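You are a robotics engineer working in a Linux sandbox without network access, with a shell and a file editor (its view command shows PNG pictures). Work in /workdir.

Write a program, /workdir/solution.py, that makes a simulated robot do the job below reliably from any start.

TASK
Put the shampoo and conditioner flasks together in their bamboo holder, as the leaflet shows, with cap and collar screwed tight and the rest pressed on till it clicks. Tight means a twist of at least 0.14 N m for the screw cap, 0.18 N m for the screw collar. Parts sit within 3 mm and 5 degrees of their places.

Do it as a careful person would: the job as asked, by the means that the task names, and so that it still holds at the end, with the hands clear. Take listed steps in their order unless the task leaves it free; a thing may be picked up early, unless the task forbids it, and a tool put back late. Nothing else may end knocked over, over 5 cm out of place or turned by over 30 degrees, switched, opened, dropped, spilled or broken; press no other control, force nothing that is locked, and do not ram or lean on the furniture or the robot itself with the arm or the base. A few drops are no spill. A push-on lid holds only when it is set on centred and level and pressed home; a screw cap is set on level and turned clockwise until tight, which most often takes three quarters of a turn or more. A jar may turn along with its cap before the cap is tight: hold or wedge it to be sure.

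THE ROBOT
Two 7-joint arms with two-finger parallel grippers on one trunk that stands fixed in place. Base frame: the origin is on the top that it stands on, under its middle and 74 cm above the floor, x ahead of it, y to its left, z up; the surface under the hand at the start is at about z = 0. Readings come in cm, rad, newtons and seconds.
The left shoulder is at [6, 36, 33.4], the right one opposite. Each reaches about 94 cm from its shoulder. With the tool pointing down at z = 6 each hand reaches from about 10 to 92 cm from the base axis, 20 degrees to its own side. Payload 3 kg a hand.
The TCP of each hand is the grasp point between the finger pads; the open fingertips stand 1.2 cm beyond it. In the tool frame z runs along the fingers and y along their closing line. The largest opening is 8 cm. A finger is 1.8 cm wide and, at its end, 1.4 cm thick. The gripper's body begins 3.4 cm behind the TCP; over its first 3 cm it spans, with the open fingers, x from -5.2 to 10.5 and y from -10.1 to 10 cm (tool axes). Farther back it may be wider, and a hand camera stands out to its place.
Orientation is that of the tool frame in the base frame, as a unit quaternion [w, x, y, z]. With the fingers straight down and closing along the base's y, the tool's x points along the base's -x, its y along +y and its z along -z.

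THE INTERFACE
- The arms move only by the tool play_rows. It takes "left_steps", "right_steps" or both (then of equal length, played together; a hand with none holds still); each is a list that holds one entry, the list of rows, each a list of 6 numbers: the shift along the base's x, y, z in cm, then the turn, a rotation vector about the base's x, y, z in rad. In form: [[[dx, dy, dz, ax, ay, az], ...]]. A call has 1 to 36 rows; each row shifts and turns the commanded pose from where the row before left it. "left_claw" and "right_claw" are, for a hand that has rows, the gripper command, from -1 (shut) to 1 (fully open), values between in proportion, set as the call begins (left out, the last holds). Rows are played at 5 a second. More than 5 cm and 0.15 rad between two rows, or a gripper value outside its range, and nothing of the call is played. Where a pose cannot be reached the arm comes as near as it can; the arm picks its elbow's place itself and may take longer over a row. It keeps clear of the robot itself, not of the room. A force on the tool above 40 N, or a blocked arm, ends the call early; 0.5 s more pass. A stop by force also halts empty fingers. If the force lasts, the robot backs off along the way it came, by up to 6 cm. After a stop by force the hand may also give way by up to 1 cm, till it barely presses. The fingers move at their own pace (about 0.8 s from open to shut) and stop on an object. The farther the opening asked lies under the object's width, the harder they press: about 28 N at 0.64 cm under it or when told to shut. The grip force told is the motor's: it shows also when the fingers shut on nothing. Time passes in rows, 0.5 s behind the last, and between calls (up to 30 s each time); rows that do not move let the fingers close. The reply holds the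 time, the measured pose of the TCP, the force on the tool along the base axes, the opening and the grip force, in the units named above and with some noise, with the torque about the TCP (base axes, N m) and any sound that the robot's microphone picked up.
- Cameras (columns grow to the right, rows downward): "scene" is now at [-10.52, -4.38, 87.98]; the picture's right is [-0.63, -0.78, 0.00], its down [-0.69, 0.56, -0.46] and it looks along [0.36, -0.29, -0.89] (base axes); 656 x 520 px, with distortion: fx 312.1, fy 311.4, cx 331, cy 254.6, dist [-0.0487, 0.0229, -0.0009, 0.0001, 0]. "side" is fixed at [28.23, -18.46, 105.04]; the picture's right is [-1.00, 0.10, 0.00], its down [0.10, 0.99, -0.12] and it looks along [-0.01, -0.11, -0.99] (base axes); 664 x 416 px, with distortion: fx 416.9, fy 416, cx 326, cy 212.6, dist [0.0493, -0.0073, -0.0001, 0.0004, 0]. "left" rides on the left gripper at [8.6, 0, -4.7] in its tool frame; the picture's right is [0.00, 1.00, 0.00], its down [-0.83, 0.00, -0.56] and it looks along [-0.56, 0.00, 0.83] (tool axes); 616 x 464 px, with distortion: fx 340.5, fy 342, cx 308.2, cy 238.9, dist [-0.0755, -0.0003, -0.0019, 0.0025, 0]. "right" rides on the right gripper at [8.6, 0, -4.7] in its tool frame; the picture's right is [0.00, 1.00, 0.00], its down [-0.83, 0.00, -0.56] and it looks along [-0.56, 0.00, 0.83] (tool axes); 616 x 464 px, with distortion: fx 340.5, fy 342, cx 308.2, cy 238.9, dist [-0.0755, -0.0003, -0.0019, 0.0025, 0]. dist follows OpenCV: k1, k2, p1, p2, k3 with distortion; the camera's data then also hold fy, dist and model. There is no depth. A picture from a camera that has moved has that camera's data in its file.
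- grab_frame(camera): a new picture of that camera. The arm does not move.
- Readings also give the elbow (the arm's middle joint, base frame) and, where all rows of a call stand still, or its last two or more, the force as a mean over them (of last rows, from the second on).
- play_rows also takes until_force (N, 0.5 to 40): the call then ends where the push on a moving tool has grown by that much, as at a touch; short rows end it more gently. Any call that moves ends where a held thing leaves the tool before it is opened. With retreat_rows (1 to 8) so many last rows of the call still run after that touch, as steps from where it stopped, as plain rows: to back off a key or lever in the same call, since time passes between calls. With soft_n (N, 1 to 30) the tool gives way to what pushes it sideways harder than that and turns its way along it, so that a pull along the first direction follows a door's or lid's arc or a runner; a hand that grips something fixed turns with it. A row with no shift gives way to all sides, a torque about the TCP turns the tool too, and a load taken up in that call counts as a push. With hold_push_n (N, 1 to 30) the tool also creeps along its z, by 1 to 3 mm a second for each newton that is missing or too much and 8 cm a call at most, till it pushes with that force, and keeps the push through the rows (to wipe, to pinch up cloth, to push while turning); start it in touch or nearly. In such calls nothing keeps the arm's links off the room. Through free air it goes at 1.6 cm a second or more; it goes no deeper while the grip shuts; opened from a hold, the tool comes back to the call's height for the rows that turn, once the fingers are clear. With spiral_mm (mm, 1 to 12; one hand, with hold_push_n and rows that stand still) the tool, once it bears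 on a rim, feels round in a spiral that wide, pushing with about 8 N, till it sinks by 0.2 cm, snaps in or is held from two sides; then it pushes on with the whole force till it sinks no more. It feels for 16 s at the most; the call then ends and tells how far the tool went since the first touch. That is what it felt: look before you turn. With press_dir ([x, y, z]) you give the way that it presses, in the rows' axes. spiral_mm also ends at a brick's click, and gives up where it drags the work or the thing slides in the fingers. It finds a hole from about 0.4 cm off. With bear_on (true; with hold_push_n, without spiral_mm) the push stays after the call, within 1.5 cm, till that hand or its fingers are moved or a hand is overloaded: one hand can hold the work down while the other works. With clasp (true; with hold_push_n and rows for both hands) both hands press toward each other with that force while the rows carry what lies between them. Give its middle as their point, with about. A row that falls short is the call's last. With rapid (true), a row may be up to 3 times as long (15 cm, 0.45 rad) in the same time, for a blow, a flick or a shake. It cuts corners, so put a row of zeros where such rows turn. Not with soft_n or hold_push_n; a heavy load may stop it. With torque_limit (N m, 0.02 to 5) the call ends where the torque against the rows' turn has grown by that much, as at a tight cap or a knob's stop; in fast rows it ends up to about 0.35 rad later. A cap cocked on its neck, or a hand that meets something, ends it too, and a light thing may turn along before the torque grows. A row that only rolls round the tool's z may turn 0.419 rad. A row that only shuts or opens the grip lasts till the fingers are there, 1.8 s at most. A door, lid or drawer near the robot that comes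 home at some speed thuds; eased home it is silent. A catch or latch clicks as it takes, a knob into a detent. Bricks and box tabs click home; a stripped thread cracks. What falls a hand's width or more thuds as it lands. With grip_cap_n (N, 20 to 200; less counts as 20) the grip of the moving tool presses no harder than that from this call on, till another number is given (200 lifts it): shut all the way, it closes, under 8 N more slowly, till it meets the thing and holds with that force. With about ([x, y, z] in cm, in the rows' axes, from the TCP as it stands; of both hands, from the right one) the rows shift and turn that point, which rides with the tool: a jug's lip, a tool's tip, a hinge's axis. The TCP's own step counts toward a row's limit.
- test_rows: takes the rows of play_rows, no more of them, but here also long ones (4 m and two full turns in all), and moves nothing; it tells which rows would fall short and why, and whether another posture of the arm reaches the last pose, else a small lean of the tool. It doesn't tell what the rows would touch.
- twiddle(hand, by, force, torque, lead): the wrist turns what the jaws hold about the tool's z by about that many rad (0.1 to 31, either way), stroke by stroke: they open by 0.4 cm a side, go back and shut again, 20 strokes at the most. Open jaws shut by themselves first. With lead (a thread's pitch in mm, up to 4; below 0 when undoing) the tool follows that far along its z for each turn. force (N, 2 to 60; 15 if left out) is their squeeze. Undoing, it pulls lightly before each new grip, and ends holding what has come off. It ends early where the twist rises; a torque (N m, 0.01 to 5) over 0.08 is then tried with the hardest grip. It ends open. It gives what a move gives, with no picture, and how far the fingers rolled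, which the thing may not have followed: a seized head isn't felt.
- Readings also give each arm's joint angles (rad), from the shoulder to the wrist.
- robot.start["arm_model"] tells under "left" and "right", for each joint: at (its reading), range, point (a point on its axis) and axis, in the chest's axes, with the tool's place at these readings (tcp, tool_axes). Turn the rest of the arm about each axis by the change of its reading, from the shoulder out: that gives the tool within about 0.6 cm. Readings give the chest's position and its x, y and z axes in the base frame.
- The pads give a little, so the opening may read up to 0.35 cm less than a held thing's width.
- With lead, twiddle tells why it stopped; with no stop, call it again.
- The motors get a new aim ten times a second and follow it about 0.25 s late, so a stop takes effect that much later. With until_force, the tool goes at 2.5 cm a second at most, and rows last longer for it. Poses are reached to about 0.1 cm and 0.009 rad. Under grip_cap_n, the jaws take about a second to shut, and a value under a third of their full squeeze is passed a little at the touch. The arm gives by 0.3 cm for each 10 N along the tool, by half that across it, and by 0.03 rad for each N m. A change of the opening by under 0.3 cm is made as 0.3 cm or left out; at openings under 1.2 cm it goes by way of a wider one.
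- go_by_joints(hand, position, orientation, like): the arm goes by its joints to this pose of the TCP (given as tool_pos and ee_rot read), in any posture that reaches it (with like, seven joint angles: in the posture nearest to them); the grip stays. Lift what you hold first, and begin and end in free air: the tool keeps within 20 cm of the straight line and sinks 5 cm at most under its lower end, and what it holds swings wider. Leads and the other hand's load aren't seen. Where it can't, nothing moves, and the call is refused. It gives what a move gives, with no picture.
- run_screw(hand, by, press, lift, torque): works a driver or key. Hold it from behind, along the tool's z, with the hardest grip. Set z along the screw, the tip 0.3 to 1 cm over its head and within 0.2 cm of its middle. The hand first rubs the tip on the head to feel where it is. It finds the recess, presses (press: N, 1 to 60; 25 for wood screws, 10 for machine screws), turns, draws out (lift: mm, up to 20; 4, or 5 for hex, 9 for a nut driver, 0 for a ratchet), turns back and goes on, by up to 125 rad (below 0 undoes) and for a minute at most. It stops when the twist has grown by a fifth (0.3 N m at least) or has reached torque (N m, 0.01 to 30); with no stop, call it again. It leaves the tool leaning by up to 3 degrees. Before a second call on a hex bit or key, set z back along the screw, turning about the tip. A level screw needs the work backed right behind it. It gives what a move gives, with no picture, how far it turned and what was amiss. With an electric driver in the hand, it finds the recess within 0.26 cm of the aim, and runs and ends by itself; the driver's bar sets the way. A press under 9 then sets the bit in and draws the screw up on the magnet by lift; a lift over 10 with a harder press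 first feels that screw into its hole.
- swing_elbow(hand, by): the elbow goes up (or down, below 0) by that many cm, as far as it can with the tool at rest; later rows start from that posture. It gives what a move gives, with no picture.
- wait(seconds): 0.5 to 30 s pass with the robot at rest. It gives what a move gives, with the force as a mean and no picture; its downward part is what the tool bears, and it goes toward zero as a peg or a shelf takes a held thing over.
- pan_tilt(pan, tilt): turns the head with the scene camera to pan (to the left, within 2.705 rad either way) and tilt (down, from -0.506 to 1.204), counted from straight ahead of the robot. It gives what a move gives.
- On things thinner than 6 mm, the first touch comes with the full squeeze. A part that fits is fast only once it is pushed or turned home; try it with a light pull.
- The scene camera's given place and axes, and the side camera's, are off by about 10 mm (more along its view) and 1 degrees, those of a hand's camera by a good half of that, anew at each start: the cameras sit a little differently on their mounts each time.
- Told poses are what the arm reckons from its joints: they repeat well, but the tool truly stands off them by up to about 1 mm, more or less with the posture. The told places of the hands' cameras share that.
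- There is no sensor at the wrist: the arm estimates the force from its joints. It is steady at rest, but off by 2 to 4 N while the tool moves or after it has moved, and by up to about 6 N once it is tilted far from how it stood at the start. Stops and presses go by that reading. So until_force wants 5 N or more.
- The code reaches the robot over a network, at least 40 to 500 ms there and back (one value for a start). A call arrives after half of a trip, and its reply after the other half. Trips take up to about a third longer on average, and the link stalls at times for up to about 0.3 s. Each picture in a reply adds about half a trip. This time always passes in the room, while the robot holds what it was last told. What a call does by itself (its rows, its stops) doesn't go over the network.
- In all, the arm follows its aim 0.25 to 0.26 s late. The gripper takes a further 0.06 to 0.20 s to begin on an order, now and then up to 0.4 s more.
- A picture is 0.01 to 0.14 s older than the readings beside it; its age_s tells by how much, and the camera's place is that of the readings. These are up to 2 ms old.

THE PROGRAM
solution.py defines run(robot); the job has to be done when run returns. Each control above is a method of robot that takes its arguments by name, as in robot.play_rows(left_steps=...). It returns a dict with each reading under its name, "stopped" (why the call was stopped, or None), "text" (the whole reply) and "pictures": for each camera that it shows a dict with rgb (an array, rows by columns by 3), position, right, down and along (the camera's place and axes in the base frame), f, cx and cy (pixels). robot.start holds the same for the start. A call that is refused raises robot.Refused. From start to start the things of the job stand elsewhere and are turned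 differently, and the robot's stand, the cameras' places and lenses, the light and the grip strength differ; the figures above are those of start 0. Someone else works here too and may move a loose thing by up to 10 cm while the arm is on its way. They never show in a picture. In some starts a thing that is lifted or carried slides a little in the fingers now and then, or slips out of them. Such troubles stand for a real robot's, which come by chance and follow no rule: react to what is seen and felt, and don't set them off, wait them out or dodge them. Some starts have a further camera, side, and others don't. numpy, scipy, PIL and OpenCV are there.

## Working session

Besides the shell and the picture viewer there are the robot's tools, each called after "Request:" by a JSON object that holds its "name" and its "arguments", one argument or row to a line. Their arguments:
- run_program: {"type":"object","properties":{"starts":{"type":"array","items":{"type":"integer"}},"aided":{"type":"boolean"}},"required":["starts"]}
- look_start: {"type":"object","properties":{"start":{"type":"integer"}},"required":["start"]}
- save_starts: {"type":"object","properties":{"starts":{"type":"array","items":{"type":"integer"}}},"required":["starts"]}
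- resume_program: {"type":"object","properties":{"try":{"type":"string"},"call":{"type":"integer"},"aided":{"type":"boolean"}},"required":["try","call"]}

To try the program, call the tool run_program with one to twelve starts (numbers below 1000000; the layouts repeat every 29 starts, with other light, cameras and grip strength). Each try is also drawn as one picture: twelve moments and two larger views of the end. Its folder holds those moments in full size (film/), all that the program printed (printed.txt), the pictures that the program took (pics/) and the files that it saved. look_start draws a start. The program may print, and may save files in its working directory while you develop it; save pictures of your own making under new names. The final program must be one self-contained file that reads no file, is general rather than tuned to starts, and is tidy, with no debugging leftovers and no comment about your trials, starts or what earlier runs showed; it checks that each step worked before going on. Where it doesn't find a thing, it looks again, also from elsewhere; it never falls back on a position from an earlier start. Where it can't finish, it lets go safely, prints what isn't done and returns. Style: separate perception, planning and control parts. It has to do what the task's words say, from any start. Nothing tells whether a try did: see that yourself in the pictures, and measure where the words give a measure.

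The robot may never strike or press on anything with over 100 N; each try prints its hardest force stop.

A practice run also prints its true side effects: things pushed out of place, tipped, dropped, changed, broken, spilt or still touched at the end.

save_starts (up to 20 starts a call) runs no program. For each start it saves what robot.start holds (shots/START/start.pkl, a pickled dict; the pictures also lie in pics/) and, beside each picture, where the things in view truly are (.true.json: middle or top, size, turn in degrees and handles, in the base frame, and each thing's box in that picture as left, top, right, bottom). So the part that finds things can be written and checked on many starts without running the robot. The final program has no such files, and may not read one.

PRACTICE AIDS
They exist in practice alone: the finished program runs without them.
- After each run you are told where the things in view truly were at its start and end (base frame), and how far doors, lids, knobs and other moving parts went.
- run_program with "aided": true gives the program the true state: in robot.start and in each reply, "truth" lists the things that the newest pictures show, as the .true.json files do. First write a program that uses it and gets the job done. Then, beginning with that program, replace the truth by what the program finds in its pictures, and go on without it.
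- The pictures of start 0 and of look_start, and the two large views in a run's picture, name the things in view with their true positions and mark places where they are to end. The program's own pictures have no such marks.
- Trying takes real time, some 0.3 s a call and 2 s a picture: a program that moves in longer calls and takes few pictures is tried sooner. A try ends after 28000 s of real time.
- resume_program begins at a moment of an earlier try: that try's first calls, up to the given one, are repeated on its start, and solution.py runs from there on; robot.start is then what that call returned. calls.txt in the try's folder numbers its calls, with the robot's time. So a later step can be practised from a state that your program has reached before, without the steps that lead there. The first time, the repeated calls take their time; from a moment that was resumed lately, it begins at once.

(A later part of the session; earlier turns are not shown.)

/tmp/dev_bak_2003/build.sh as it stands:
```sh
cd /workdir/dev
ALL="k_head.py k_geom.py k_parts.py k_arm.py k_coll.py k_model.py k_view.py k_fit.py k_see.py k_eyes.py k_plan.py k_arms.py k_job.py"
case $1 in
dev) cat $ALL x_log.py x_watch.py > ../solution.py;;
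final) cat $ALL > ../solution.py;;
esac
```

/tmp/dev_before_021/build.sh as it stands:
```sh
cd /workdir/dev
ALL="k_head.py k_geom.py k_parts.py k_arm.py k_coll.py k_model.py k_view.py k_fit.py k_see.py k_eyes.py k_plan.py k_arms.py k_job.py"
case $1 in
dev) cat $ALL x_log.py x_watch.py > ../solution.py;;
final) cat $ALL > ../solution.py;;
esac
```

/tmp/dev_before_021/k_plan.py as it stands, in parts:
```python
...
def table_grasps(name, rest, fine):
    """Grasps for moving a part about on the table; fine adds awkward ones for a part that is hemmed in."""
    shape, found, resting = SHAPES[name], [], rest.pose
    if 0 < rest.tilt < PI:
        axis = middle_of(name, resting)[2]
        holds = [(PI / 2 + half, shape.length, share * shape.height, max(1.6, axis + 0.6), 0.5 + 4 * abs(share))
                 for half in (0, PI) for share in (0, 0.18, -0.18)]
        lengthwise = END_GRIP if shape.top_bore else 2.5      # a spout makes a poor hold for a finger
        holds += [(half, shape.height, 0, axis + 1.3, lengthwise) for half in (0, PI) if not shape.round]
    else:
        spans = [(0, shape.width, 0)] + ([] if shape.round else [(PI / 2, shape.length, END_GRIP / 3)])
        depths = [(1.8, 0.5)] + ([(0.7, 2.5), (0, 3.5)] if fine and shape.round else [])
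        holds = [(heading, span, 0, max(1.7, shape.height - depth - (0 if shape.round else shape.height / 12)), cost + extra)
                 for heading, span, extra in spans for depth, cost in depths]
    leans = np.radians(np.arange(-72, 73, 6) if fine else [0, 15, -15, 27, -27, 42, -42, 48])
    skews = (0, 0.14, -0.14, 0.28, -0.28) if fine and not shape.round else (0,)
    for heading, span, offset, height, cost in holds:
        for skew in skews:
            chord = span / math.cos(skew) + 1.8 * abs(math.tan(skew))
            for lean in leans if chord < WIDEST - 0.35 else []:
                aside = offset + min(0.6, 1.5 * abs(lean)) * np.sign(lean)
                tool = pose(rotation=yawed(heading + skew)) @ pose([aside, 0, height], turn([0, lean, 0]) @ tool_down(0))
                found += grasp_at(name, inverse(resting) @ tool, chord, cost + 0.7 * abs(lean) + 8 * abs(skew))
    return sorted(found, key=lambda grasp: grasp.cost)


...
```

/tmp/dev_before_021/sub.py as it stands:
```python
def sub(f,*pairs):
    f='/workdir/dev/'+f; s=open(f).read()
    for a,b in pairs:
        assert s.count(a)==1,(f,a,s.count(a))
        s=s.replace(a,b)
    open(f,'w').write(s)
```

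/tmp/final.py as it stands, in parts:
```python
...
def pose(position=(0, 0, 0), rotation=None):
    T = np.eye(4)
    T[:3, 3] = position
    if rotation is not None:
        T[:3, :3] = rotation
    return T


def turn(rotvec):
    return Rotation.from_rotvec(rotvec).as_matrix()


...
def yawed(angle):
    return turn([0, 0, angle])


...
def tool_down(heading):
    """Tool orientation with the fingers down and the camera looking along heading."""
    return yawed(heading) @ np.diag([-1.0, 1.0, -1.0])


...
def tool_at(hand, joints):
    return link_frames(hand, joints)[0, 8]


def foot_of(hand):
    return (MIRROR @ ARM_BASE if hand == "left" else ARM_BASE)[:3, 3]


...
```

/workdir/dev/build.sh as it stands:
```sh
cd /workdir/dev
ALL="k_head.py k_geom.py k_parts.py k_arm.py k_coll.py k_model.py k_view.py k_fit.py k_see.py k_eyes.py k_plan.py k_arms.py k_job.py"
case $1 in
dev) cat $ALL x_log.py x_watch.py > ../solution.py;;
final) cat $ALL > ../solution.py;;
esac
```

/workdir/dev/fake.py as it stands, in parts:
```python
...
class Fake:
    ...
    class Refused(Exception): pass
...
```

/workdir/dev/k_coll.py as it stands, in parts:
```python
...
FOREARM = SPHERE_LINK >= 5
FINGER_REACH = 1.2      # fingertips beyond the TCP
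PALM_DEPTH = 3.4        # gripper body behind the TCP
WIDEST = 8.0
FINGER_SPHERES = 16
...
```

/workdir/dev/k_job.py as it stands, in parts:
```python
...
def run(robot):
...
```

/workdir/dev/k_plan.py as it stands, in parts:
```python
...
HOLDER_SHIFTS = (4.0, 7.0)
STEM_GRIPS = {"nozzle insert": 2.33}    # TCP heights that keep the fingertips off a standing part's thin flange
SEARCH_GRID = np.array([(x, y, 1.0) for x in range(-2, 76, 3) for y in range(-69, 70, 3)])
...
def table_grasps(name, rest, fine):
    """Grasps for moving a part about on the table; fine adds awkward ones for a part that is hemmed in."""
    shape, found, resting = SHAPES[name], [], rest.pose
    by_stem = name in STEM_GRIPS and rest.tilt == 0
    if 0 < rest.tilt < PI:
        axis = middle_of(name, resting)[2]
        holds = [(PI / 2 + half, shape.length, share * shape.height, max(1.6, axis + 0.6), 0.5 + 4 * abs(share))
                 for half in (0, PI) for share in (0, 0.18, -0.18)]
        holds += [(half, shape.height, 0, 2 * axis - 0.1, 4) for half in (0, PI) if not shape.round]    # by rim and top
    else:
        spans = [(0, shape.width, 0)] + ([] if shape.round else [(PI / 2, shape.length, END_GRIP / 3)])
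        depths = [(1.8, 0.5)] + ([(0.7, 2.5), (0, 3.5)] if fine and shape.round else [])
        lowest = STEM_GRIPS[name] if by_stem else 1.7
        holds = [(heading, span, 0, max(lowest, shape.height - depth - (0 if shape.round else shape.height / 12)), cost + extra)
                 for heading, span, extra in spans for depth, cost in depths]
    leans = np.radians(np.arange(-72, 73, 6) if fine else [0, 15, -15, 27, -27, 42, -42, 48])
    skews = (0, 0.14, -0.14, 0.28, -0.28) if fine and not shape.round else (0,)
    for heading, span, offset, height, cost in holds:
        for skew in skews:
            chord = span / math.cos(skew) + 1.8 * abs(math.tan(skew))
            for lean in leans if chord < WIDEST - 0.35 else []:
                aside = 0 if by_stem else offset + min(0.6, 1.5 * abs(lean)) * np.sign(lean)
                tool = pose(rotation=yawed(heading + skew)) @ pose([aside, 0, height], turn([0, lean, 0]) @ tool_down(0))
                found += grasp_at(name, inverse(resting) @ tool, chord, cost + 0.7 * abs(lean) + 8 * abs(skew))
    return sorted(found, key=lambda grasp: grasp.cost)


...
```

View /tmp/m213.png

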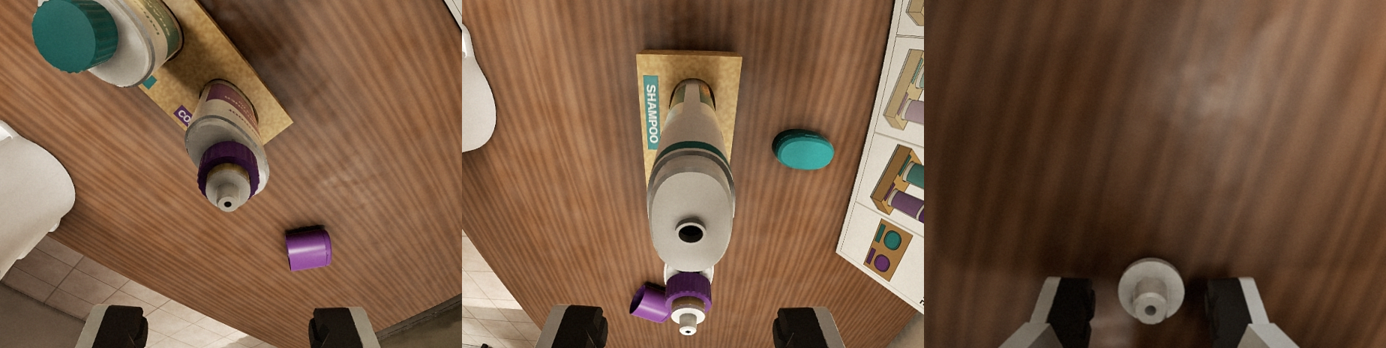

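```bash
cd /workdir/dev; python3 - <<'E'
from sub import sub
sub('k_plan.py',
("""    by_stem = name in STEM_GRIPS and rest.tilt == 0
""",""),
("""        lowest = STEM_GRIPS[name] if by_stem else 1.7
""",""),
("max(lowest, shape.height","max(1.7, shape.height"),
("""                aside = 0 if by_stem else offset + min(0.6, 1.5 * abs(lean)) * np.sign(lean)
                tool = pose(rotation=yawed(heading + skew)) @ pose([aside, 0, height], turn([0, lean, 0]) @ tool_down(0))
""","""                place = [offset + min(0.6, 1.5 * abs(lean)) * np.sign(lean), 0, height]
                if name in STEMS and rest.tilt == 0:
                    place = [0, 0, STEMS[name] + FINGER_REACH * math.cos(lean) + FINGER_WIDTH / 2 * abs(math.sin(lean))]
                tool = pose(rotation=yawed(heading + skew)) @ pose(place, turn([0, lean, 0]) @ tool_down(0))
"""),
("""STEM_GRIPS = {"nozzle insert": 2.33}    # TCP heights that keep the fingertips off a standing part's thin flange""",
 """STEMS = {"nozzle insert": 1.07}     # a part that stands is taken by its stem: the fingers stay this high, over its flange"""))
sub('k_coll.py',("FINGER_REACH = 1.2      # fingertips beyond the TCP\n","FINGER_REACH = 1.2      # fingertips beyond the TCP\nFINGER_WIDTH = 1.8\n"))
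E
cat > t_block.py <<'E'
exec(open('/workdir/dev/fake.py').read().split("if __name__")[0])
class Blocking(Fake):
    slipped=False
    def go_by_joints(s,hand,like,**k):
        if s.slipped and hand=='right' and np.linalg.norm((tool_at('left',s.q['left'])[:3,3]-foot_of('right'))[:2])<30: raise s.Refused('no way')
        return super().go_by_joints(hand,like,**k)
    def play_rows(s,**k):
        r=super().play_rows(**k)
        if s.held and not s.slipped and len(s.zs)==3:
            n=s.held[1]; s.P[n]=pose(s.P[n][:3,3]*[1,1,0]); s.held=None; s.slipped=True; s.s['left_opening']=r['left_opening']=0.0
        return r
run(Blocking(15))
E
cd /workdir; (OMP_NUM_THREADS=1 python3 dev/t_block.py > /tmp/g1.txt 2>&1 & OMP_NUM_THREADS=1 python3 dev/fake.py 0 10 > /tmp/g2.txt 2>&1; wait); grep -v -E "^  " /tmp/g1.txt | cut -c1-130 | sed -n '1,16p;$p'; grep -h -E "=====|carry_out nozzle|Both|Stopped|Error" /tmp/g1.txt /tmp/g2.txt | cut -c1-120
```

```text
#0 t=0.0 survey 
#7 t=12.2 calibrate 
#7 t=12.2 look_at 
#9 t=14.5 look_at 
#11 t=18.4 look_at 
#13 t=24.6 look_at 
#15 t=27.1 carry_out screw collar left cost 19.4 lean 27 at [ 19.  -39.1   1.7] spot [42. -6.  0.]
shampoo flask: the screw collar slipped in the fingers
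#31 t=49.3 look_at 
#33 t=51.5 carry_out oval compartment left cost 10.4 lean 54 at [ 11.  -23.6   2.9] spot [ 52.6 -19.7   2.1]
shampoo flask: the right arm has no way (no way)
#38 t=54.7 carry_out oval compartment left cost 10.4 lean 54 at [ 11.  -23.6   2.9] spot [ 52.6 -19.7   2.1]
#53 t=79.7 put_down 
FELL 5->90
#64 t=98.0 carry_out short flask top left cost 7.0 lean 0 at [ 20.7 -25.8   1.7] spot [14.  2.  0.]
#75 t=115.3 put_down 
cpu 64 robot time 766.2 views 0 calls 458 MB 99
#248 t=401.0 carry_out nozzle insert right cost 5.8 lean 0 at [ 62.3 -31.2   2.3] spot [42. -6.  0.]
#271 t=436.7 carry_out nozzle insert left cost 1.6 lean 0 at [42.  -6.   2.3] spot None
Both flasks are put together in their holder.
===== 0
#175 t=295.3 carry_out nozzle insert left cost 4.9 lean 15 at [ 20.3 -31.1   2.5] spot [ 42. -14.   0.]
#199 t=332.1 carry_out nozzle insert left cost 0.3 lean 0 at [ 42.  -14.    2.3] spot None
Both flasks are put together in their holder.
===== 10
#193 t=324.3 carry_out nozzle insert right cost 8.4 lean 42 at [ 28.9 -50.6   2.6] spot [24. -2.  0.]
#224 t=376.6 carry_out nozzle insert left cost 1.7 lean 0 at [24.  -2.   2.3] spot None
Both flasks are put together in their holder.
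```

```bash
cd /workdir; bash dev/build.sh dev; python3 -c "import ast;ast.parse(open('solution.py').read())"
```

```text
(no output)
```

Request:
{"name": "run_program", "arguments": {
  "starts": [242,210,164,166,167,168,169,170]
}}

```text
start 242: the program ran to its end; ended at 1333 s after 627 calls; force stops 0; side effects: none; picture: runs/025_start242/film.png
truly, at the start (base frame, cm): flask holder middle [32.2, -21.7, 2.1], turned -50.0 degrees; shampoo flask middle [23.6, 0.1, 7.6], turned 58.0 degrees; conditioner flask middle [45.1, -36.8, 7.6], turned -152.0 degrees; inner vial middle [25.8, -38.3, 2.4], turned 58.0 degrees; neck plug middle [16.1, -23.3, 0.9], turned 36.0 degrees; screw cap middle [3.2, -23.3, 1.2], turned 139.0 degrees; oval compartment middle [9.2, -8.1, 2.1], turned 39.0 degrees; short flask top middle [42.2, -12.7, 1.2], turned 34.0 degrees; nozzle insert middle [28.9, -50.6, 1.0], turned -107.0 degrees; screw collar middle [57.5, -32.2, 0.9], turned 92.0 degrees; tall flask top middle [47.6, -48.9, 2.1], turned 101.0 degrees; leaflet middle [52.6, 1.4, 13.3], turned -41.0 degrees
truly, at the end (base frame, cm): flask holder middle [32.2, -21.7, 2.1], turned -50.0 degrees; shampoo flask middle [29.1, -17.6, 8.9], turned 130.0 degrees; conditioner flask middle [35.9, -25.5, 8.9], turned 130.0 degrees; inner vial middle [35.9, -25.5, 15.1], turned 88.0 degrees; neck plug middle [29.1, -17.6, 16.4], turned 42.0 degrees; screw cap middle [29.1, -17.6, 16.4], turned -180.0 degrees; oval compartment middle [29.1, -17.6, 16.8], turned 130.0 degrees; short flask top middle [29.1, -17.6, 19.3], turned -51.0 degrees; nozzle insert middle [35.9, -25.5, 17.9], turned -82.0 degrees; screw collar middle [35.9, -25.5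, 16.0], turned 78.0 degrees; tall flask top middle [35.9, -25.5, 17.3], turned 130.0 degrees
oval compartment: the oval compartment slipped in the fingers
tall flask top: the tall flask top slipped in the fingers
Both flasks are put together in their holder.
cpu 121 robot time 1331.2 views 95 calls 624 MB 285
BAD 0 LOST 0 REFUSED 0 again [] CHECK unaided

start 210: the program ran to its end; ended at 922 s after 465 calls; force stops 0; side effects: none; picture: runs/025_start210/film.png
truly, at the start (base frame, cm): flask holder middle [38.8, -29.9, 2.1], turned -127.0 degrees; shampoo flask middle [21.2, 4.4, 7.6], turned -44.0 degrees; conditioner flask middle [20.6, -26.6, 7.6], turned -120.0 degrees; inner vial middle [56.4, -26.2, 2.4], turned -160.0 degrees; neck plug middle [10.4, -15.4, 0.9], turned 147.0 degrees; screw cap middle [32.3, 0.4, 1.2], turned 134.0 degrees; oval compartment middle [37.6, -6.8, 2.1], turned 81.0 degrees; short flask top middle [2.4, -19.3, 1.2], turned -165.0 degrees; nozzle insert middle [40.1, -46.4, 1.0], turned 124.0 degrees; screw collar middle [47.3, -54.4, 0.9], turned -34.0 degrees; tall flask top middle [62.2, -33.1, 2.1], turned 180.0 degrees; leaflet middle [58.6, -1.4, 13.3], turned -36.0 degrees
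truly, at the end (base frame, cm): flask holder middle [38.8, -29.9, 2.1], turned -127.0 degrees; shampoo flask middle [42.2, -26.0, 8.9], turned 53.0 degrees; conditioner flask middle [35.9, -34.3, 8.9], turned -127.0 degrees; inner vial middle [35.9, -34.3, 15.1], turned 173.0 degrees; neck plug middle [42.2, -26.0, 16.4], turned -178.0 degrees; screw cap middle [42.2, -26.0, 16.4], turned 117.0 degrees; oval compartment middle [42.2, -26.0, 16.8], turned -127.0 degrees; short flask top middle [42.2, -26.0, 19.3], turned -126.0 degrees; nozzle insert middle [35.9, -34.3, 17.9], turned -168.0 degrees; screw collar middle [35.9, -34.3, 16.0], turned 104.0 degrees; tall flask top middle [35.9, -34.3, 17.3], turned -126.0 degrees
neck plug: things have moved about the neck plug
Both flasks are put together in their holder.
cpu 96 robot time 920.5 views 81 calls 462 MB 272
BAD 0 LOST 1 REFUSED 0 again [] CHECK unaided

start 164: the program ran to its end; ended at 1549 s after 853 calls; force stops 0; side effects: none; picture: runs/025_start164/film.png
truly, at the start (base frame, cm): flask holder middle [33.9, -22.6, 2.1], turned -45.0 degrees; shampoo flask middle [32.5, -5.2, 7.6], turned -35.0 degrees; conditioner flask middle [31.6, -39.9, 7.6], turned 1.0 degrees; inner vial middle [45.8, -33.2, 2.4], turned 12.0 degrees; neck plug middle [10.8, -6.2, 0.9], turned 75.0 degrees; screw cap middle [40.3, -8.8, 1.2], turned 116.0 degrees; oval compartment middle [19.5, -8.0, 2.1], turned 51.0 degrees; short flask top middle [19.9, -25.3, 1.2], turned -83.0 degrees; nozzle insert middle [26.8, -31.1, 1.0], turned -58.0 degrees; screw collar middle [51.4, -21.6, 0.9], turned -50.0 degrees; tall flask top middle [58.7, -34.2, 2.1], turned -83.0 degrees; leaflet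 middle [61.2, -3.8, 13.3], turned -42.0 degrees
truly, at the end (base frame, cm): flask holder middle [33.9, -22.6, 2.1], turned -45.0 degrees; shampoo flask middle [30.6, -18.7, 8.9], turned -46.0 degrees; conditioner flask middle [37.9, -26.1, 8.9], turned -43.0 degrees; inner vial middle [37.9, -26.0, 15.1], turned 40.0 degrees; neck plug middle [30.6, -18.7, 16.4], turned 118.0 degrees; screw cap middle [30.6, -18.7, 16.4], turned 100.0 degrees; oval compartment middle [30.6, -18.7, 16.8], turned 134.0 degrees; short flask top middle [30.6, -18.7, 19.3], turned 134.0 degrees; nozzle insert middle [37.9, -26.0, 17.9], turned -65.0 degrees; screw collar middle [37.9, -26.1, 16.0], turned -57.0 degrees; tall flask top middle [37.9, -26.1, 17.3], turned 138.0 degrees
conditioner flask: the conditioner flask slipped in the fingers
nozzle insert: things have moved about the nozzle insert
tall flask top: the tall flask top slipped in the fingers
short flask top: the short flask top slipped in the fingers
short flask top: the short flask top did not go on
short flask top: the short flask top did not go on
short flask top: the short flask top did not go on
short flask top: the short flask top did not go on
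short flask top: the short flask top did not go on
short flask top: things have moved about the short flask top
Both flasks are put together in their holder.
cpu 162 robot time 1548.6 views 141 calls 850 MB 334
BAD 0 LOST 1 REFUSED 0 again [] CHECK unaided

start 166: the program ran to its end; ended at 860 s after 418 calls; force stops 0; side effects: none; picture: runs/025_start166/film.png
truly, at the start (base frame, cm): flask holder middle [35.4, 24.9, 2.1], turned -136.0 degrees; shampoo flask middle [55.2, 30.5, 7.6], turned -175.0 degrees; conditioner flask middle [24.1, 32.3, 7.6], turned 147.0 degrees; inner vial middle [24.6, 9.8, 2.4], turned 62.0 degrees; neck plug middle [27.7, 43.8, 0.9], turned -172.0 degrees; screw cap middle [48.8, 47.9, 1.2], turned 53.0 degrees; oval compartment middle [38.1, 12.8, 2.1], turned 77.0 degrees; short flask top middle [41.9, 42.9, 1.2], turned -20.0 degrees; nozzle insert middle [31.7, -8.4, 1.0], turned -149.0 degrees; screw collar middle [32.7, 40.2, 0.9], turned -174.0 degrees; tall flask top middle [17.0, 19.1, 2.1], turned 121.0 degrees; leaflet middle [59.7, 4.2, 13.3], turned -132.0 degrees
truly, at the end (base frame, cm): flask holder middle [35.5, 24.9, 2.1], turned -136.0 degrees; shampoo flask middle [39.5, 28.2, 8.9], turned -136.0 degrees; conditioner flask middle [31.9, 21.0, 8.9], turned 44.0 degrees; inner vial middle [31.9, 21.0, 15.1], turned 63.0 degrees; neck plug middle [39.5, 28.2, 16.4], turned -162.0 degrees; screw cap middle [39.5, 28.2, 16.4], turned 71.0 degrees; oval compartment middle [39.5, 28.2, 16.8], turned -136.0 degrees; short flask top middle [39.5, 28.2, 19.3], turned -135.0 degrees; nozzle insert middle [31.9, 21.0, 17.9], turned -148.0 degrees; screw collar middle [31.9,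 21.0, 16.0], turned -116.0 degrees; tall flask top middle [31.9, 21.0, 17.3], turned -136.0 degrees
Both flasks are put together in their holder.
cpu 93 robot time 858.7 views 73 calls 415 MB 267
BAD 0 LOST 0 REFUSED 0 again [] CHECK unaided

start 167: the program ran to its end; ended at 877 s after 450 calls; force stops 0; side effects: none; picture: runs/025_start167/film.png
truly, at the start (base frame, cm): flask holder middle [37.8, 20.5, 2.1], turned 55.0 degrees; shampoo flask middle [56.1, 26.1, 7.6], turned 158.0 degrees; conditioner flask middle [26.6, 38.8, 7.6], turned 109.0 degrees; inner vial middle [43.7, 12.0, 2.4], turned -66.0 degrees; neck plug middle [41.8, 47.5, 0.9], turned -80.0 degrees; screw cap middle [48.9, 35.4, 1.2], turned -148.0 degrees; oval compartment middle [32.9, 53.5, 2.1], turned 21.0 degrees; short flask top middle [54.8, 43.6, 1.2], turned -1.0 degrees; nozzle insert middle [4.2, 16.8, 1.0], turned 31.0 degrees; screw collar middle [8.6, 11.3, 0.9], turned -142.0 degrees; tall flask top middle [22.1, 10.5, 2.1], turned 10.0 degrees; leaflet middle [62.5, 6.0, 13.3], turned -130.0 degrees
truly, at the end (base frame, cm): flask holder middle [37.8, 20.5, 2.1], turned 55.0 degrees; shampoo flask middle [34.5, 16.4, 8.9], turned -126.0 degrees; conditioner flask middle [40.5, 25.1, 8.9], turned 54.0 degrees; inner vial middle [40.5, 25.1, 15.1], turned -56.0 degrees; screw cap middle [34.5, 16.4, 16.4], turned -141.0 degrees; oval compartment middle [34.5, 16.4, 16.8], turned -125.0 degrees; short flask top middle [34.5, 16.4, 19.3], turned -126.0 degrees; nozzle insert middle [40.5, 25.1, 17.9], turned 69.0 degrees; screw collar middle [40.5, 25.1, 16.0], turned 67.0 degrees; tall flask top middle [40.5, 25.1, 17.3], turned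 55.0 degrees
nozzle insert: the right arm has no way (it found no way there; nothing moved)
Both flasks are put together in their holder.
cpu 86 robot time 876.3 views 67 calls 447 MB 269
BAD 0 LOST 0 REFUSED 5 again [] CHECK unaided

start 168: the program ran to its end; ended at 1267 s after 649 calls; force stops 0; side effects: none; picture: runs/025_start168/film.png
truly, at the start (base frame, cm): flask holder middle [30.3, -14.2, 2.1], turned 141.0 degrees; shampoo flask middle [35.6, -4.1, 7.6], turned 126.0 degrees; conditioner flask middle [44.1, -39.9, 7.6], turned -167.0 degrees; inner vial middle [59.0, -28.6, 2.4], turned -59.0 degrees; neck plug middle [12.8, -10.9, 0.9], turned -17.0 degrees; screw cap middle [24.6, 6.5, 1.2], turned -54.0 degrees; oval compartment middle [15.1, 0.9, 2.1], turned 75.0 degrees; short flask top middle [18.3, -30.4, 1.2], turned -169.0 degrees; nozzle insert middle [51.5, -33.2, 1.0], turned -41.0 degrees; screw collar middle [37.9, -33.4, 0.9], turned -54.0 degrees; tall flask top middle [24.4, -43.8, 2.1], turned 53.0 degrees; leaflet middle [57.1, -0.8, 13.3], turned -52.0 degrees
truly, at the end (base frame, cm): flask holder middle [30.3, -14.2, 2.1], turned 141.0 degrees; shampoo flask middle [34.0, -17.8, 8.9], turned 142.0 degrees; conditioner flask middle [25.9, -11.3, 8.9], turned 140.0 degrees; inner vial middle [26.0, -11.3, 15.1], turned -78.0 degrees; neck plug middle [34.0, -17.8, 16.4], turned 36.0 degrees; screw cap middle [34.0, -17.8, 16.4], turned -109.0 degrees; oval compartment middle [34.0, -17.8, 16.8], turned -38.0 degrees; short flask top middle [34.0, -17.8, 19.3], turned 142.0 degrees; nozzle insert middle [26.0, -11.3, 17.9], turned -20.0 degrees; screw collar middle [25.9, -11.3, 16.0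], turned -72.0 degrees; tall flask top middle [25.9, -11.3, 17.3], turned -41.0 degrees
conditioner flask: the conditioner flask slipped in the fingers
conditioner flask: the conditioner flask slipped in the fingers
conditioner flask: the right arm was stopped (stopped (right hand): the held thing left the tool; the commande
inner vial: things have moved about the inner vial
oval compartment: the oval compartment slipped in the fingers
Both flasks are put together in their holder.
cpu 147 robot time 1266.1 views 115 calls 646 MB 308
BAD 0 LOST 3 REFUSED 0 again [] CHECK unaided

start 169: the program ran to its end; ended at 879 s after 431 calls; force stops 0; side effects: none; picture: runs/025_start169/film.png
truly, at the start (base frame, cm): flask holder middle [34.6, -26.5, 2.1], turned -46.0 degrees; shampoo flask middle [21.0, -15.7, 7.6], turned 146.0 degrees; conditioner flask middle [56.5, -24.9, 7.6], turned 143.0 degrees; inner vial middle [26.0, -35.5, 2.4], turned -158.0 degrees; neck plug middle [0.8, -17.5, 0.9], turned 120.0 degrees; screw cap middle [23.0, -7.0, 1.2], turned 132.0 degrees; oval compartment middle [13.3, 4.4, 2.1], turned 146.0 degrees; short flask top middle [30.6, 0.2, 1.2], turned 143.0 degrees; nozzle insert middle [36.5, -43.4, 1.0], turned 138.0 degrees; screw collar middle [54.1, -38.1, 0.9], turned -116.0 degrees; tall flask top middle [37.2, -13.0, 2.1], turned 87.0 degrees; leaflet middle [59.0, -0.4, 13.3], turned -40.0 degrees
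truly, at the end (base frame, cm): flask holder middle [34.6, -26.5, 2.1], turned -46.0 degrees; shampoo flask middle [31.3, -22.6, 8.9], turned 135.0 degrees; conditioner flask middle [38.5, -30.0, 8.9], turned 134.0 degrees; inner vial middle [38.4, -30.0, 15.1], turned -132.0 degrees; neck plug middle [31.3, -22.6, 16.4], turned 105.0 degrees; screw cap middle [31.3, -22.6, 16.4], turned 133.0 degrees; oval compartment middle [31.3, -22.6, 16.8], turned -45.0 degrees; short flask top middle [31.3, -22.6, 19.3], turned 135.0 degrees; nozzle insert middle [38.4, -30.0, 17.9], turned -180.0 degrees; screw collar middle [38.5, -30.0, 16.0], turned -159.0 degrees; tall flask top middle [38.5, -30.0, 17.3], turned -46.0 degrees
Both flasks are put together in their holder.
cpu 97 robot time 878.6 views 71 calls 428 MB 280
BAD 0 LOST 0 REFUSED 0 again [] CHECK unaided

start 170: the program ran to its end; ended at 823 s after 435 calls; force stops 0; side effects: none; picture: runs/025_start170/film.png
truly, at the start (base frame, cm): flask holder middle [26.0, -21.6, 2.1], turned 46.0 degrees; shampoo flask middle [9.5, -6.8, 7.6], turned -95.0 degrees; conditioner flask middle [43.6, -44.8, 7.6], turned 64.0 degrees; inner vial middle [50.9, -27.3, 2.4], turned 12.0 degrees; neck plug middle [34.7, -42.4, 0.9], turned -114.0 degrees; screw cap middle [18.9, 0.6, 1.2], turned -94.0 degrees; oval compartment middle [11.4, -16.9, 2.1], turned 36.0 degrees; short flask top middle [39.5, -35.7, 1.2], turned -48.0 degrees; nozzle insert middle [52.8, -41.1, 1.0], turned 116.0 degrees; screw collar middle [38.2, -7.9, 0.9], turned -43.0 degrees; tall flask top middle [67.8, -30.5, 2.1], turned 83.0 degrees; leaflet middle [50.5, 5.1, 13.3], turned -33.0 degrees
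truly, at the end (base frame, cm): flask holder middle [26.0, -21.6, 2.1], turned 46.0 degrees; shampoo flask middle [22.1, -25.1, 8.9], turned 46.0 degrees; conditioner flask middle [29.4, -17.7, 8.9], turned 45.0 degrees; inner vial middle [29.4, -17.7, 15.1], turned -3.0 degrees; neck plug middle [22.1, -25.1, 16.4], turned -55.0 degrees; screw cap middle [22.1, -25.1, 16.4], turned -77.0 degrees; oval compartment middle [22.1, -25.1, 16.8], turned -134.0 degrees; short flask top middle [22.1, -25.1, 19.3], turned -135.0 degrees; nozzle insert middle [29.4, -17.7, 17.9], turned 100.0 degrees; screw collar middle [29.4, -17.7, 16.0], turned -50.0 degrees; tall flask top middle [29.4, -17.7, 17.3], turned -135.0 degrees
Both flasks are put together in their holder.
cpu 82 robot time 822.9 views 70 calls 432 MB 290
BAD 0 LOST 0 REFUSED 0 again [] CHECK unaided
```

```bash
cd /workdir; ls runs | tail -20; wc -l runs/025_start164/log.txt; cat runs/025_start164/printed.txt | tail -30
```

```text
023_start183
023_start184
023_start185
023_start203
024_start158
024_start159
024_start160
024_start161
024_start162
024_start163
024_start213
024_start214
025_start164
025_start166
025_start167
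025_start168
025_start169
025_start170
025_start210
025_start242
400 runs/025_start164/log.txt
conditioner flask: the conditioner flask slipped in the fingers
nozzle insert: things have moved about the nozzle insert
tall flask top: the tall flask top slipped in the fingers
short flask top: the short flask top slipped in the fingers
short flask top: the short flask top did not go on
short flask top: the short flask top did not go on
short flask top: the short flask top did not go on
short flask top: the short flask top did not go on
short flask top: the short flask top did not go on
short flask top: things have moved about the short flask top
Both flasks are put together in their holder.
cpu 162 robot time 1548.6 views 141 calls 850 MB 334
BAD 0 LOST 1 REFUSED 0 again [] CHECK unaided
```

```bash
cd /workdir; wc -l dev/k_*.py; grep -n "short" runs/025_start164/log.txt | head -80
```

```text
   111 dev/k_arm.py
   138 dev/k_arms.py
   266 dev/k_coll.py
   181 dev/k_eyes.py
   132 dev/k_fit.py
    85 dev/k_geom.py
     8 dev/k_head.py
   524 dev/k_job.py
   145 dev/k_model.py
   190 dev/k_parts.py
   526 dev/k_plan.py
   155 dev/k_see.py
   214 dev/k_view.py
  2675 total
10:   v2 found short flask top [ 19.3 -25.2   1.2] tilt 0 
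218:#479 t=882.1 carry_out short flask top left cost 7.4 lean 0 at [ 20.  -25.3   1.7] spot [18. -6.  0.]
219:   v87 sight short flask top by [-0.01  0.02  0.01] 
221:   v88 sight short flask top by [-0.01 -0.06 -0.02] 
223:   v89 held short flask top by [ 0.09 -0.02 -0.01] [-1.  1. -2.] 
225:   v90 sight short flask top by [-0.04  0.02 -0.02] 
226:#504 t=918.8 carry_out short flask top left cost 0.4 lean 0 at [18.  -6.   1.7] spot None
227:   v91 sight short flask top by [-0.05  0.14  0.01] 
229:   v92 sight short flask top by [-0.09 -0.09 -0.11] 
230:#516 t=933.9 fit short flask top
232:short flask top: the short flask top slipped in the fingers
234:   v93 found short flask top [23.  -9.1  1.2] tilt 0 
236:#525 t=945.9 carry_out short flask top left cost 0.3 lean 0 at [23.  -9.1  1.7] spot None
237:   v95 sight short flask top by [-0.1  -0.25 -0.09] 
239:   v96 sight short flask top by [0. 0. 0.] 
240:#536 t=961.5 fit short flask top
242:   v97 held short flask top by [-0.   -0.04 -0.12] [ 0. -0.  0.] 
247:   v98 held short flask top by [ 0.01 -0.   -0.03] [-0.  0. -0.] 
253:   v99 held short flask top by [-0.01  0.01  0.  ] [-0.  0. -0.] 
258:short flask top: the short flask top did not go on
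260:   v100 held short flask top by [ 0.    0.01 -0.04] [-0.  0. -0.] 
262:   v101 sight short flask top by [-0.17 -0.11 -0.01] 
263:#576 t=1046.6 carry_out short flask top left cost 0.5 lean 0 at [23.8 -2.1  1.7] spot None
264:   v102 sight short flask top by [0.04 0.01 0.01] 
266:   v103 sight short flask top by [0. 0. 0.] 
267:#588 t=1060.8 fit short flask top
269:   v104 held short flask top by [ 0.36 -0.02 -0.31] [-0.  2. -0.] 
271:   v105 held short flask top by [-0.   -0.    0.02] [-0.  0. -0.] 
276:   v106 held short flask top by [ 0.02  0.   -0.16] [-1.  1. -0.] 
282:   v107 held short flask top by [ 0.05  0.   -0.15] [0. 1. 0.] 
287:short flask top: the short flask top did not go on
289:   v108 held short flask top by [-0.05 -0.03  0.24] [-1. -0.  0.] 
291:   v109 sight short flask top by [ 0.43 -0.5   0.03] 
292:#634 t=1147.0 carry_out short flask top left cost 0.4 lean 0 at [24.4 -2.5  1.7] spot None
293:   v110 sight short flask top by [-0.03  0.01  0.02] 
295:   v111 sight short flask top by [0. 0. 0.] 
296:#646 t=1161.8 fit short flask top
298:   v112 held short flask top by [-0.13 -0.02 -0.07] [ 1. -0. -0.] 
303:   v113 held short flask top by [ 0.04 -0.   -0.07] [1. 0. 0.] 
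309:   v114 held short flask top by [ 0.03 -0.   -0.06] [ 0. -0.  0.] 
314:short flask top: the short flask top did not go on
316:   v115 held short flask top by [ 0.07  0.01 -0.14] [-1.  0. -0.] 
318:   v116 sight short flask top by [-0.12 -0.13  0.  ] 
319:#687 t=1249.0 carry_out short flask top left cost 0.5 lean 0 at [23.9 -2.1  1.7] spot None
320:   v117 sight short flask top by [0.02 0.03 0.  ] 
322:   v118 sight short flask top by [0. 0. 0.] 
323:#697 t=1261.9 fit short flask top
325:   v119 held short flask top by [-0.01 -0.04 -0.15] [-0. -0.  0.] 
330:   v120 held short flask top by [-0.04  0.02  0.02] [ 1. -0.  0.] 
336:   v121 held short flask top by [ 0.04 -0.01 -0.07] [ 1. -0.  0.] 
341:short flask top: the short flask top did not go on
343:   v122 held short flask top by [ 0.02  0.   -0.07] [-0.  0.  0.] 
345:   v123 sight short flask top by [-0.01 -0.07 -0.  ] 
346:#738 t=1348.7 carry_out short flask top left cost 0.5 lean 0 at [24.  -2.1  1.7] spot None
347:   v124 sight short flask top by [-0.06  0.   -0.01] 
349:   v125 sight short flask top by [0. 0. 0.] 
350:#748 t=1361.7 fit short flask top
352:   v126 held short flask top by [-0.06 -0.03 -0.07] [ 2. -0.  0.] 
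357:   v127 held short flask top by [ 0.01 -0.01 -0.02] [ 0. -0. -0.] 
363:   v128 held short flask top by [ 0.    0.   -0.06] [0. 0. 0.] 
368:short flask top: the short flask top did not go on
370:   v129 held short flask top by [ 0.01 -0.02 -0.02] [-1.  0. -0.] 
372:   v130 sight short flask top by [ 0.02 -0.06  0.  ] 
373:#787 t=1446.0 carry_out short flask top left cost 0.5 lean 0 at [24.  -2.1  1.7] spot None
374:   v131 sight short flask top by [-0.02  0.2  -0.  ] 
375:short flask top: things have moved about the short flask top
376:#790 t=1449.2 carry_out short flask top left cost 23.5 lean 27 at [24.5 -1.5  1.7] spot [25.4  4.9  2. ]
377:   v132 sight short flask top by [ 0.19  0.14 -0.06] 
379:   v133 sight short flask top by [ 0.05 -0.02 -0.02] 
381:   v134 held short flask top by [-0.24 -0.01  0.05] [-1. -0. -1.] 
383:   v135 sight short flask top by [ 0.1  -0.05 -0.02] 
384:#812 t=1482.3 carry_out short flask top right cost 12.5 lean 25 at [26.4  6.4  2. ] spot None
385:   v136 sight short flask top by [ 0.08 -0.11  0.02] 
387:   v137 sight short flask top by [ 0.2   0.07 -0.05] 
388:#830 t=1515.4 fit short flask top
390:   v138 held short flask top by [ 0.32 -0.02 -0.28] [-6.  1. -3.] 
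392:   v139 held short flask top by [ 0.01 -0.   -0.02] [ 1. -0.  1.] 
396:#848 t=1544.1 confirm short flask top
397:   v140 rise short flask top -0.08 
```

```bash
cd /workdir; sed -n 226,290p runs/025_start164/log.txt | cut -c1-220; echo ...; sed -n 373,400p runs/025_start164/log.txt | cut -c1-220
```

```text
#504 t=918.8 carry_out short flask top left cost 0.4 lean 0 at [18.  -6.   1.7] spot None
   v91 sight short flask top by [-0.05  0.14  0.01] 
  #509 play_rows left {'until_force': 14.0} t=927.4 p=[17.88, -5.91, 1.8] F=[1.0, 0.6, 0.8] o=5.57  
   v92 sight short flask top by [-0.09 -0.09 -0.11] 
#516 t=933.9 fit short flask top
  #517 play_rows left {} t=936.2 p=[21.72, -10.03, 16.81] F=[1.3, 1.0, -0.3] o=0.33 stopped in row 9 (left hand): the held thing left the tool; the commanded pose is now the measured one ['heard: thud']
short flask top: the short flask top slipped in the fingers
#521 t=939.8 look_at 
   v93 found short flask top [23.  -9.1  1.2] tilt 0 
#523 t=941.6 look_at 
#525 t=945.9 carry_out short flask top left cost 0.3 lean 0 at [23.  -9.1  1.7] spot None
   v95 sight short flask top by [-0.1  -0.25 -0.09] 
  #531 play_rows left {'until_force': 14.0} t=956.9 p=[22.93, -9.3, 1.68] F=[0.4, 0.3, 1.2] o=5.59  
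   v96 sight short flask top by [0. 0. 0.] 
#536 t=961.5 fit short flask top
   v97 sight shampoo flask by [ 0.03  0.03 -0.  ] 
   v97 held short flask top by [-0.   -0.04 -0.12] [ 0. -0.  0.] 
  #543 play_rows left {'until_force': 7.0} t=972.0 p=[30.57, -18.8, 21.2] F=[0.0, 0.0, 0.6] o=4.25 stopped in row 7 TOUCH 
  #544 play_rows left {'hold_push_n': 16.0} t=973.6 p=[30.63, -18.89, 21.21] F=[-1.1, 2.3, 17.2] o=4.25  
  #545 play_rows left {'hold_push_n': 30.0} t=975.2 p=[30.66, -18.92, 21.2] F=[-1.1, 2.6, 30.0] o=4.25  
   v98 sight shampoo flask by [-0.04  0.03 -0.01] 
   v98 held short flask top by [ 0.01 -0.   -0.03] [-0.  0. -0.] 
  #551 play_rows left {'until_force': 7.0} t=981.8 p=[30.59, -18.71, 21.18] F=[0.0, 1.5, 0.7] o=4.25 stopped in row 7 TOUCH 
  #552 play_rows left {'hold_push_n': 10, 'spiral_mm': 4} t=999.2 p=[30.56, -18.63, 21.18] F=[-0.4, -0.6, 8.3] o=4.25  ['the left tool went since the first touch: [0.0, 0.08, -0.01]']
  #553 play_rows left {'hold_push_n': 16.0} t=1000.7 p=[30.57, -18.73, 21.17] F=[-1.0, 0.5, 15.9] o=4.25  
  #554 play_rows left {'hold_push_n': 30.0} t=1002.3 p=[30.61, -18.82, 21.17] F=[-1.7, 1.4, 30.0] o=4.25  
   v99 sight shampoo flask by [0.02 0.05 0.01] 
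   v99 held short flask top by [-0.01  0.01  0.  ] [-0.  0. -0.] 
  #561 play_rows left {'until_force': 7.0} t=1010.0 p=[30.58, -18.66, 21.18] F=[0.6, 0.5, 0.1] o=4.25 stopped in row 7 TOUCH 
  #562 play_rows left {'hold_push_n': 10, 'spiral_mm': 4} t=1027.2 p=[30.57, -18.71, 21.16] F=[-0.7, 0.5, 7.9] o=4.25  ['the left tool went since the first touch: [-0.04, -0.03, 0.0]']
  #563 play_rows left {'hold_push_n': 16.0} t=1028.7 p=[30.64, -18.75, 21.16] F=[-1.8, 0.9, 15.2] o=4.25  
  #564 play_rows left {'hold_push_n': 30.0} t=1030.3 p=[30.66, -18.91, 21.14] F=[-2.4, 2.8, 29.8] o=4.25  
short flask top: the short flask top did not go on
#565 t=1031.4 put_down 
   v100 held short flask top by [ 0.    0.01 -0.04] [-0.  0. -0.] 
  #573 play_rows left {'until_force': 6.0} t=1044.5 p=[23.97, -2.07, 1.66] F=[1.0, 0.1, -0.1] o=4.25 stopped in row 7 TOUCH 
   v101 sight short flask top by [-0.17 -0.11 -0.01] 
#576 t=1046.6 carry_out short flask top left cost 0.5 lean 0 at [23.8 -2.1  1.7] spot None
   v102 sight short flask top by [0.04 0.01 0.01] 
  #581 play_rows left {'until_force': 14.0} t=1054.3 p=[23.91, -2.09, 1.71] F=[-0.3, -0.4, 0.1] o=5.54  
   v103 sight short flask top by [0. 0. 0.] 
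#588 t=1060.8 fit short flask top
   v104 sight shampoo flask by [-0.01 -0.05 -0.  ] 
   v104 held short flask top by [ 0.36 -0.02 -0.31] [-0.  2. -0.] 
   v105 sight shampoo flask by [0.   0.04 0.01] 
   v105 held short flask top by [-0.   -0.    0.02] [-0.  0. -0.] 
  #601 play_rows left {'until_force': 7.0} t=1076.4 p=[30.84, -19.06, 22.04] F=[-0.5, 0.0, 0.8] o=4.16 stopped in row 4 TOUCH 
  #602 play_rows left {'hold_push_n': 16.0} t=1078.0 p=[30.92, -19.15, 22.01] F=[-1.1, 0.6, 15.5] o=4.16  
  #603 play_rows left {'hold_push_n': 30.0} t=1079.5 p=[30.99, -19.27, 21.95] F=[-1.6, 2.7, 29.5] o=4.16  
   v106 sight shampoo flask by [0.   0.02 0.  ] 
   v106 held short flask top by [ 0.02  0.   -0.16] [-1.  1. -0.] 
  #610 play_rows left {'until_force': 7.0} t=1086.0 p=[30.89, -19.01, 21.99] F=[0.3, -0.5, 0.5] o=4.16 stopped in row 3 TOUCH 
  #611 play_rows left {'hold_push_n': 10, 'spiral_mm': 4} t=1103.1 p=[30.98, -19.1, 21.97] F=[-0.9, -0.3, 6.8] o=4.16  ['the left tool went since the first touch: [0.09, -0.02, -0.01]']
  #612 play_rows left {'hold_push_n': 16.0} t=1104.7 p=[31.0, -19.13, 21.96] F=[-1.5, 0.5, 15.9] o=4.16  
  #613 play_rows left {'hold_push_n': 30.0} t=1106.2 p=[31.09, -19.25, 21.93] F=[-1.3, 1.4, 28.0] o=4.16  
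   v107 sight shampoo flask by [ 0.   -0.   -0.01] 
   v107 held short flask top by [ 0.05  0.   -0.15] [0. 1. 0.] 
  #620 play_rows left {'until_force': 7.0} t=1112.7 p=[30.82, -19.06, 21.97] F=[0.0, 1.0, 0.3] o=4.16 stopped in row 3 TOUCH 
  #621 play_rows left {'hold_push_n': 10, 'spiral_mm': 4} t=1129.8 p=[30.96, -19.03, 21.94] F=[-0.3, 0.6, 9.1] o=4.16  ['the left tool went since the first touch: [0.08, 0.03, 0.0]']
  #622 play_rows left {'hold_push_n': 16.0} t=1131.4 p=[30.96, -19.11, 21.93] F=[-0.3, 1.2, 15.9] o=4.16  
  #623 play_rows left {'hold_push_n': 30.0} t=1133.0 p=[30.98, -19.28, 21.89] F=[-1.7, 2.9, 30.9] o=4.18  
short flask top: the short flask top did not go on
#624 t=1133.9 put_down 
   v108 held short flask top by [-0.05 -0.03  0.24] [-1. -0.  0.] 
  #631 play_rows left {'until_force': 6.0} t=1144.9 p=[24.3, -2.39, 2.56] F=[-0.3, -0.3, 0.1] o=4.16 stopped in row 2 TOUCH 
...
#787 t=1446.0 carry_out short flask top left cost 0.5 lean 0 at [24.  -2.1  1.7] spot None
   v131 sight short flask top by [-0.02  0.2  -0.  ] 
short flask top: things have moved about the short flask top
#790 t=1449.2 carry_out short flask top left cost 23.5 lean 27 at [24.5 -1.5  1.7] spot [25.4  4.9  2. ]
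   v132 sight short flask top by [ 0.19  0.14 -0.06] 
  #795 play_rows left {'until_force': 14.0} t=1462.5 p=[24.78, -1.4, 1.8] F=[0.6, 2.5, -0.4] o=8.01  
   v133 sight short flask top by [ 0.05 -0.02 -0.02] 
#802 t=1469.1 put_down 
   v134 held short flask top by [-0.24 -0.01  0.05] [-1. -0. -1.] 
  #809 play_rows left {'until_force': 6.0} t=1480.2 p=[25.85, 5.61, 2.99] F=[0.4, -2.3, 2.4] o=6.75 stopped in row 7 TOUCH 
   v135 sight short flask top by [ 0.1  -0.05 -0.02] 
#812 t=1482.3 carry_out short flask top right cost 12.5 lean 25 at [26.4  6.4  2. ] spot None
   v136 sight short flask top by [ 0.08 -0.11  0.02] 
  #825 play_rows right {'until_force': 14.0} t=1510.8 p=[26.39, 6.16, 2.02] F=[0.7, -2.3, -0.1] o=8.01  
   v137 sight short flask top by [ 0.2   0.07 -0.05] 
#830 t=1515.4 fit short flask top
   v138 sight shampoo flask by [ 0.24  0.05 -0.01] 
   v138 held short flask top by [ 0.32 -0.02 -0.28] [-6.  1. -3.] 
   v139 sight shampoo flask by [-0.01 -0.02 -0.01] 
   v139 held short flask top by [ 0.01 -0.   -0.02] [ 1. -0.  1.] 
  #844 play_rows right {'until_force': 7.0} t=1537.8 p=[30.34, -18.91, 20.88] F=[1.1, -4.0, -0.6] o=6.73 stopped in row 8 TOUCH 
  #845 play_rows right {'hold_push_n': 16.0} t=1539.4 p=[30.38, -18.94, 19.9] F=[2.6, -2.9, 14.7] o=6.73  
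  #846 play_rows right {'hold_push_n': 30.0} t=1540.9 p=[30.44, -18.86, 19.82] F=[1.1, -2.8, 27.2] o=6.73  ['heard: snap']
#848 t=1544.1 confirm short flask top
   v140 rise short flask top -0.08 
#849 t=1544.1 withdraw 
Both flasks are put together in their holder.
cpu 162 robot time 1548.6 views 141 calls 850 MB 334
```

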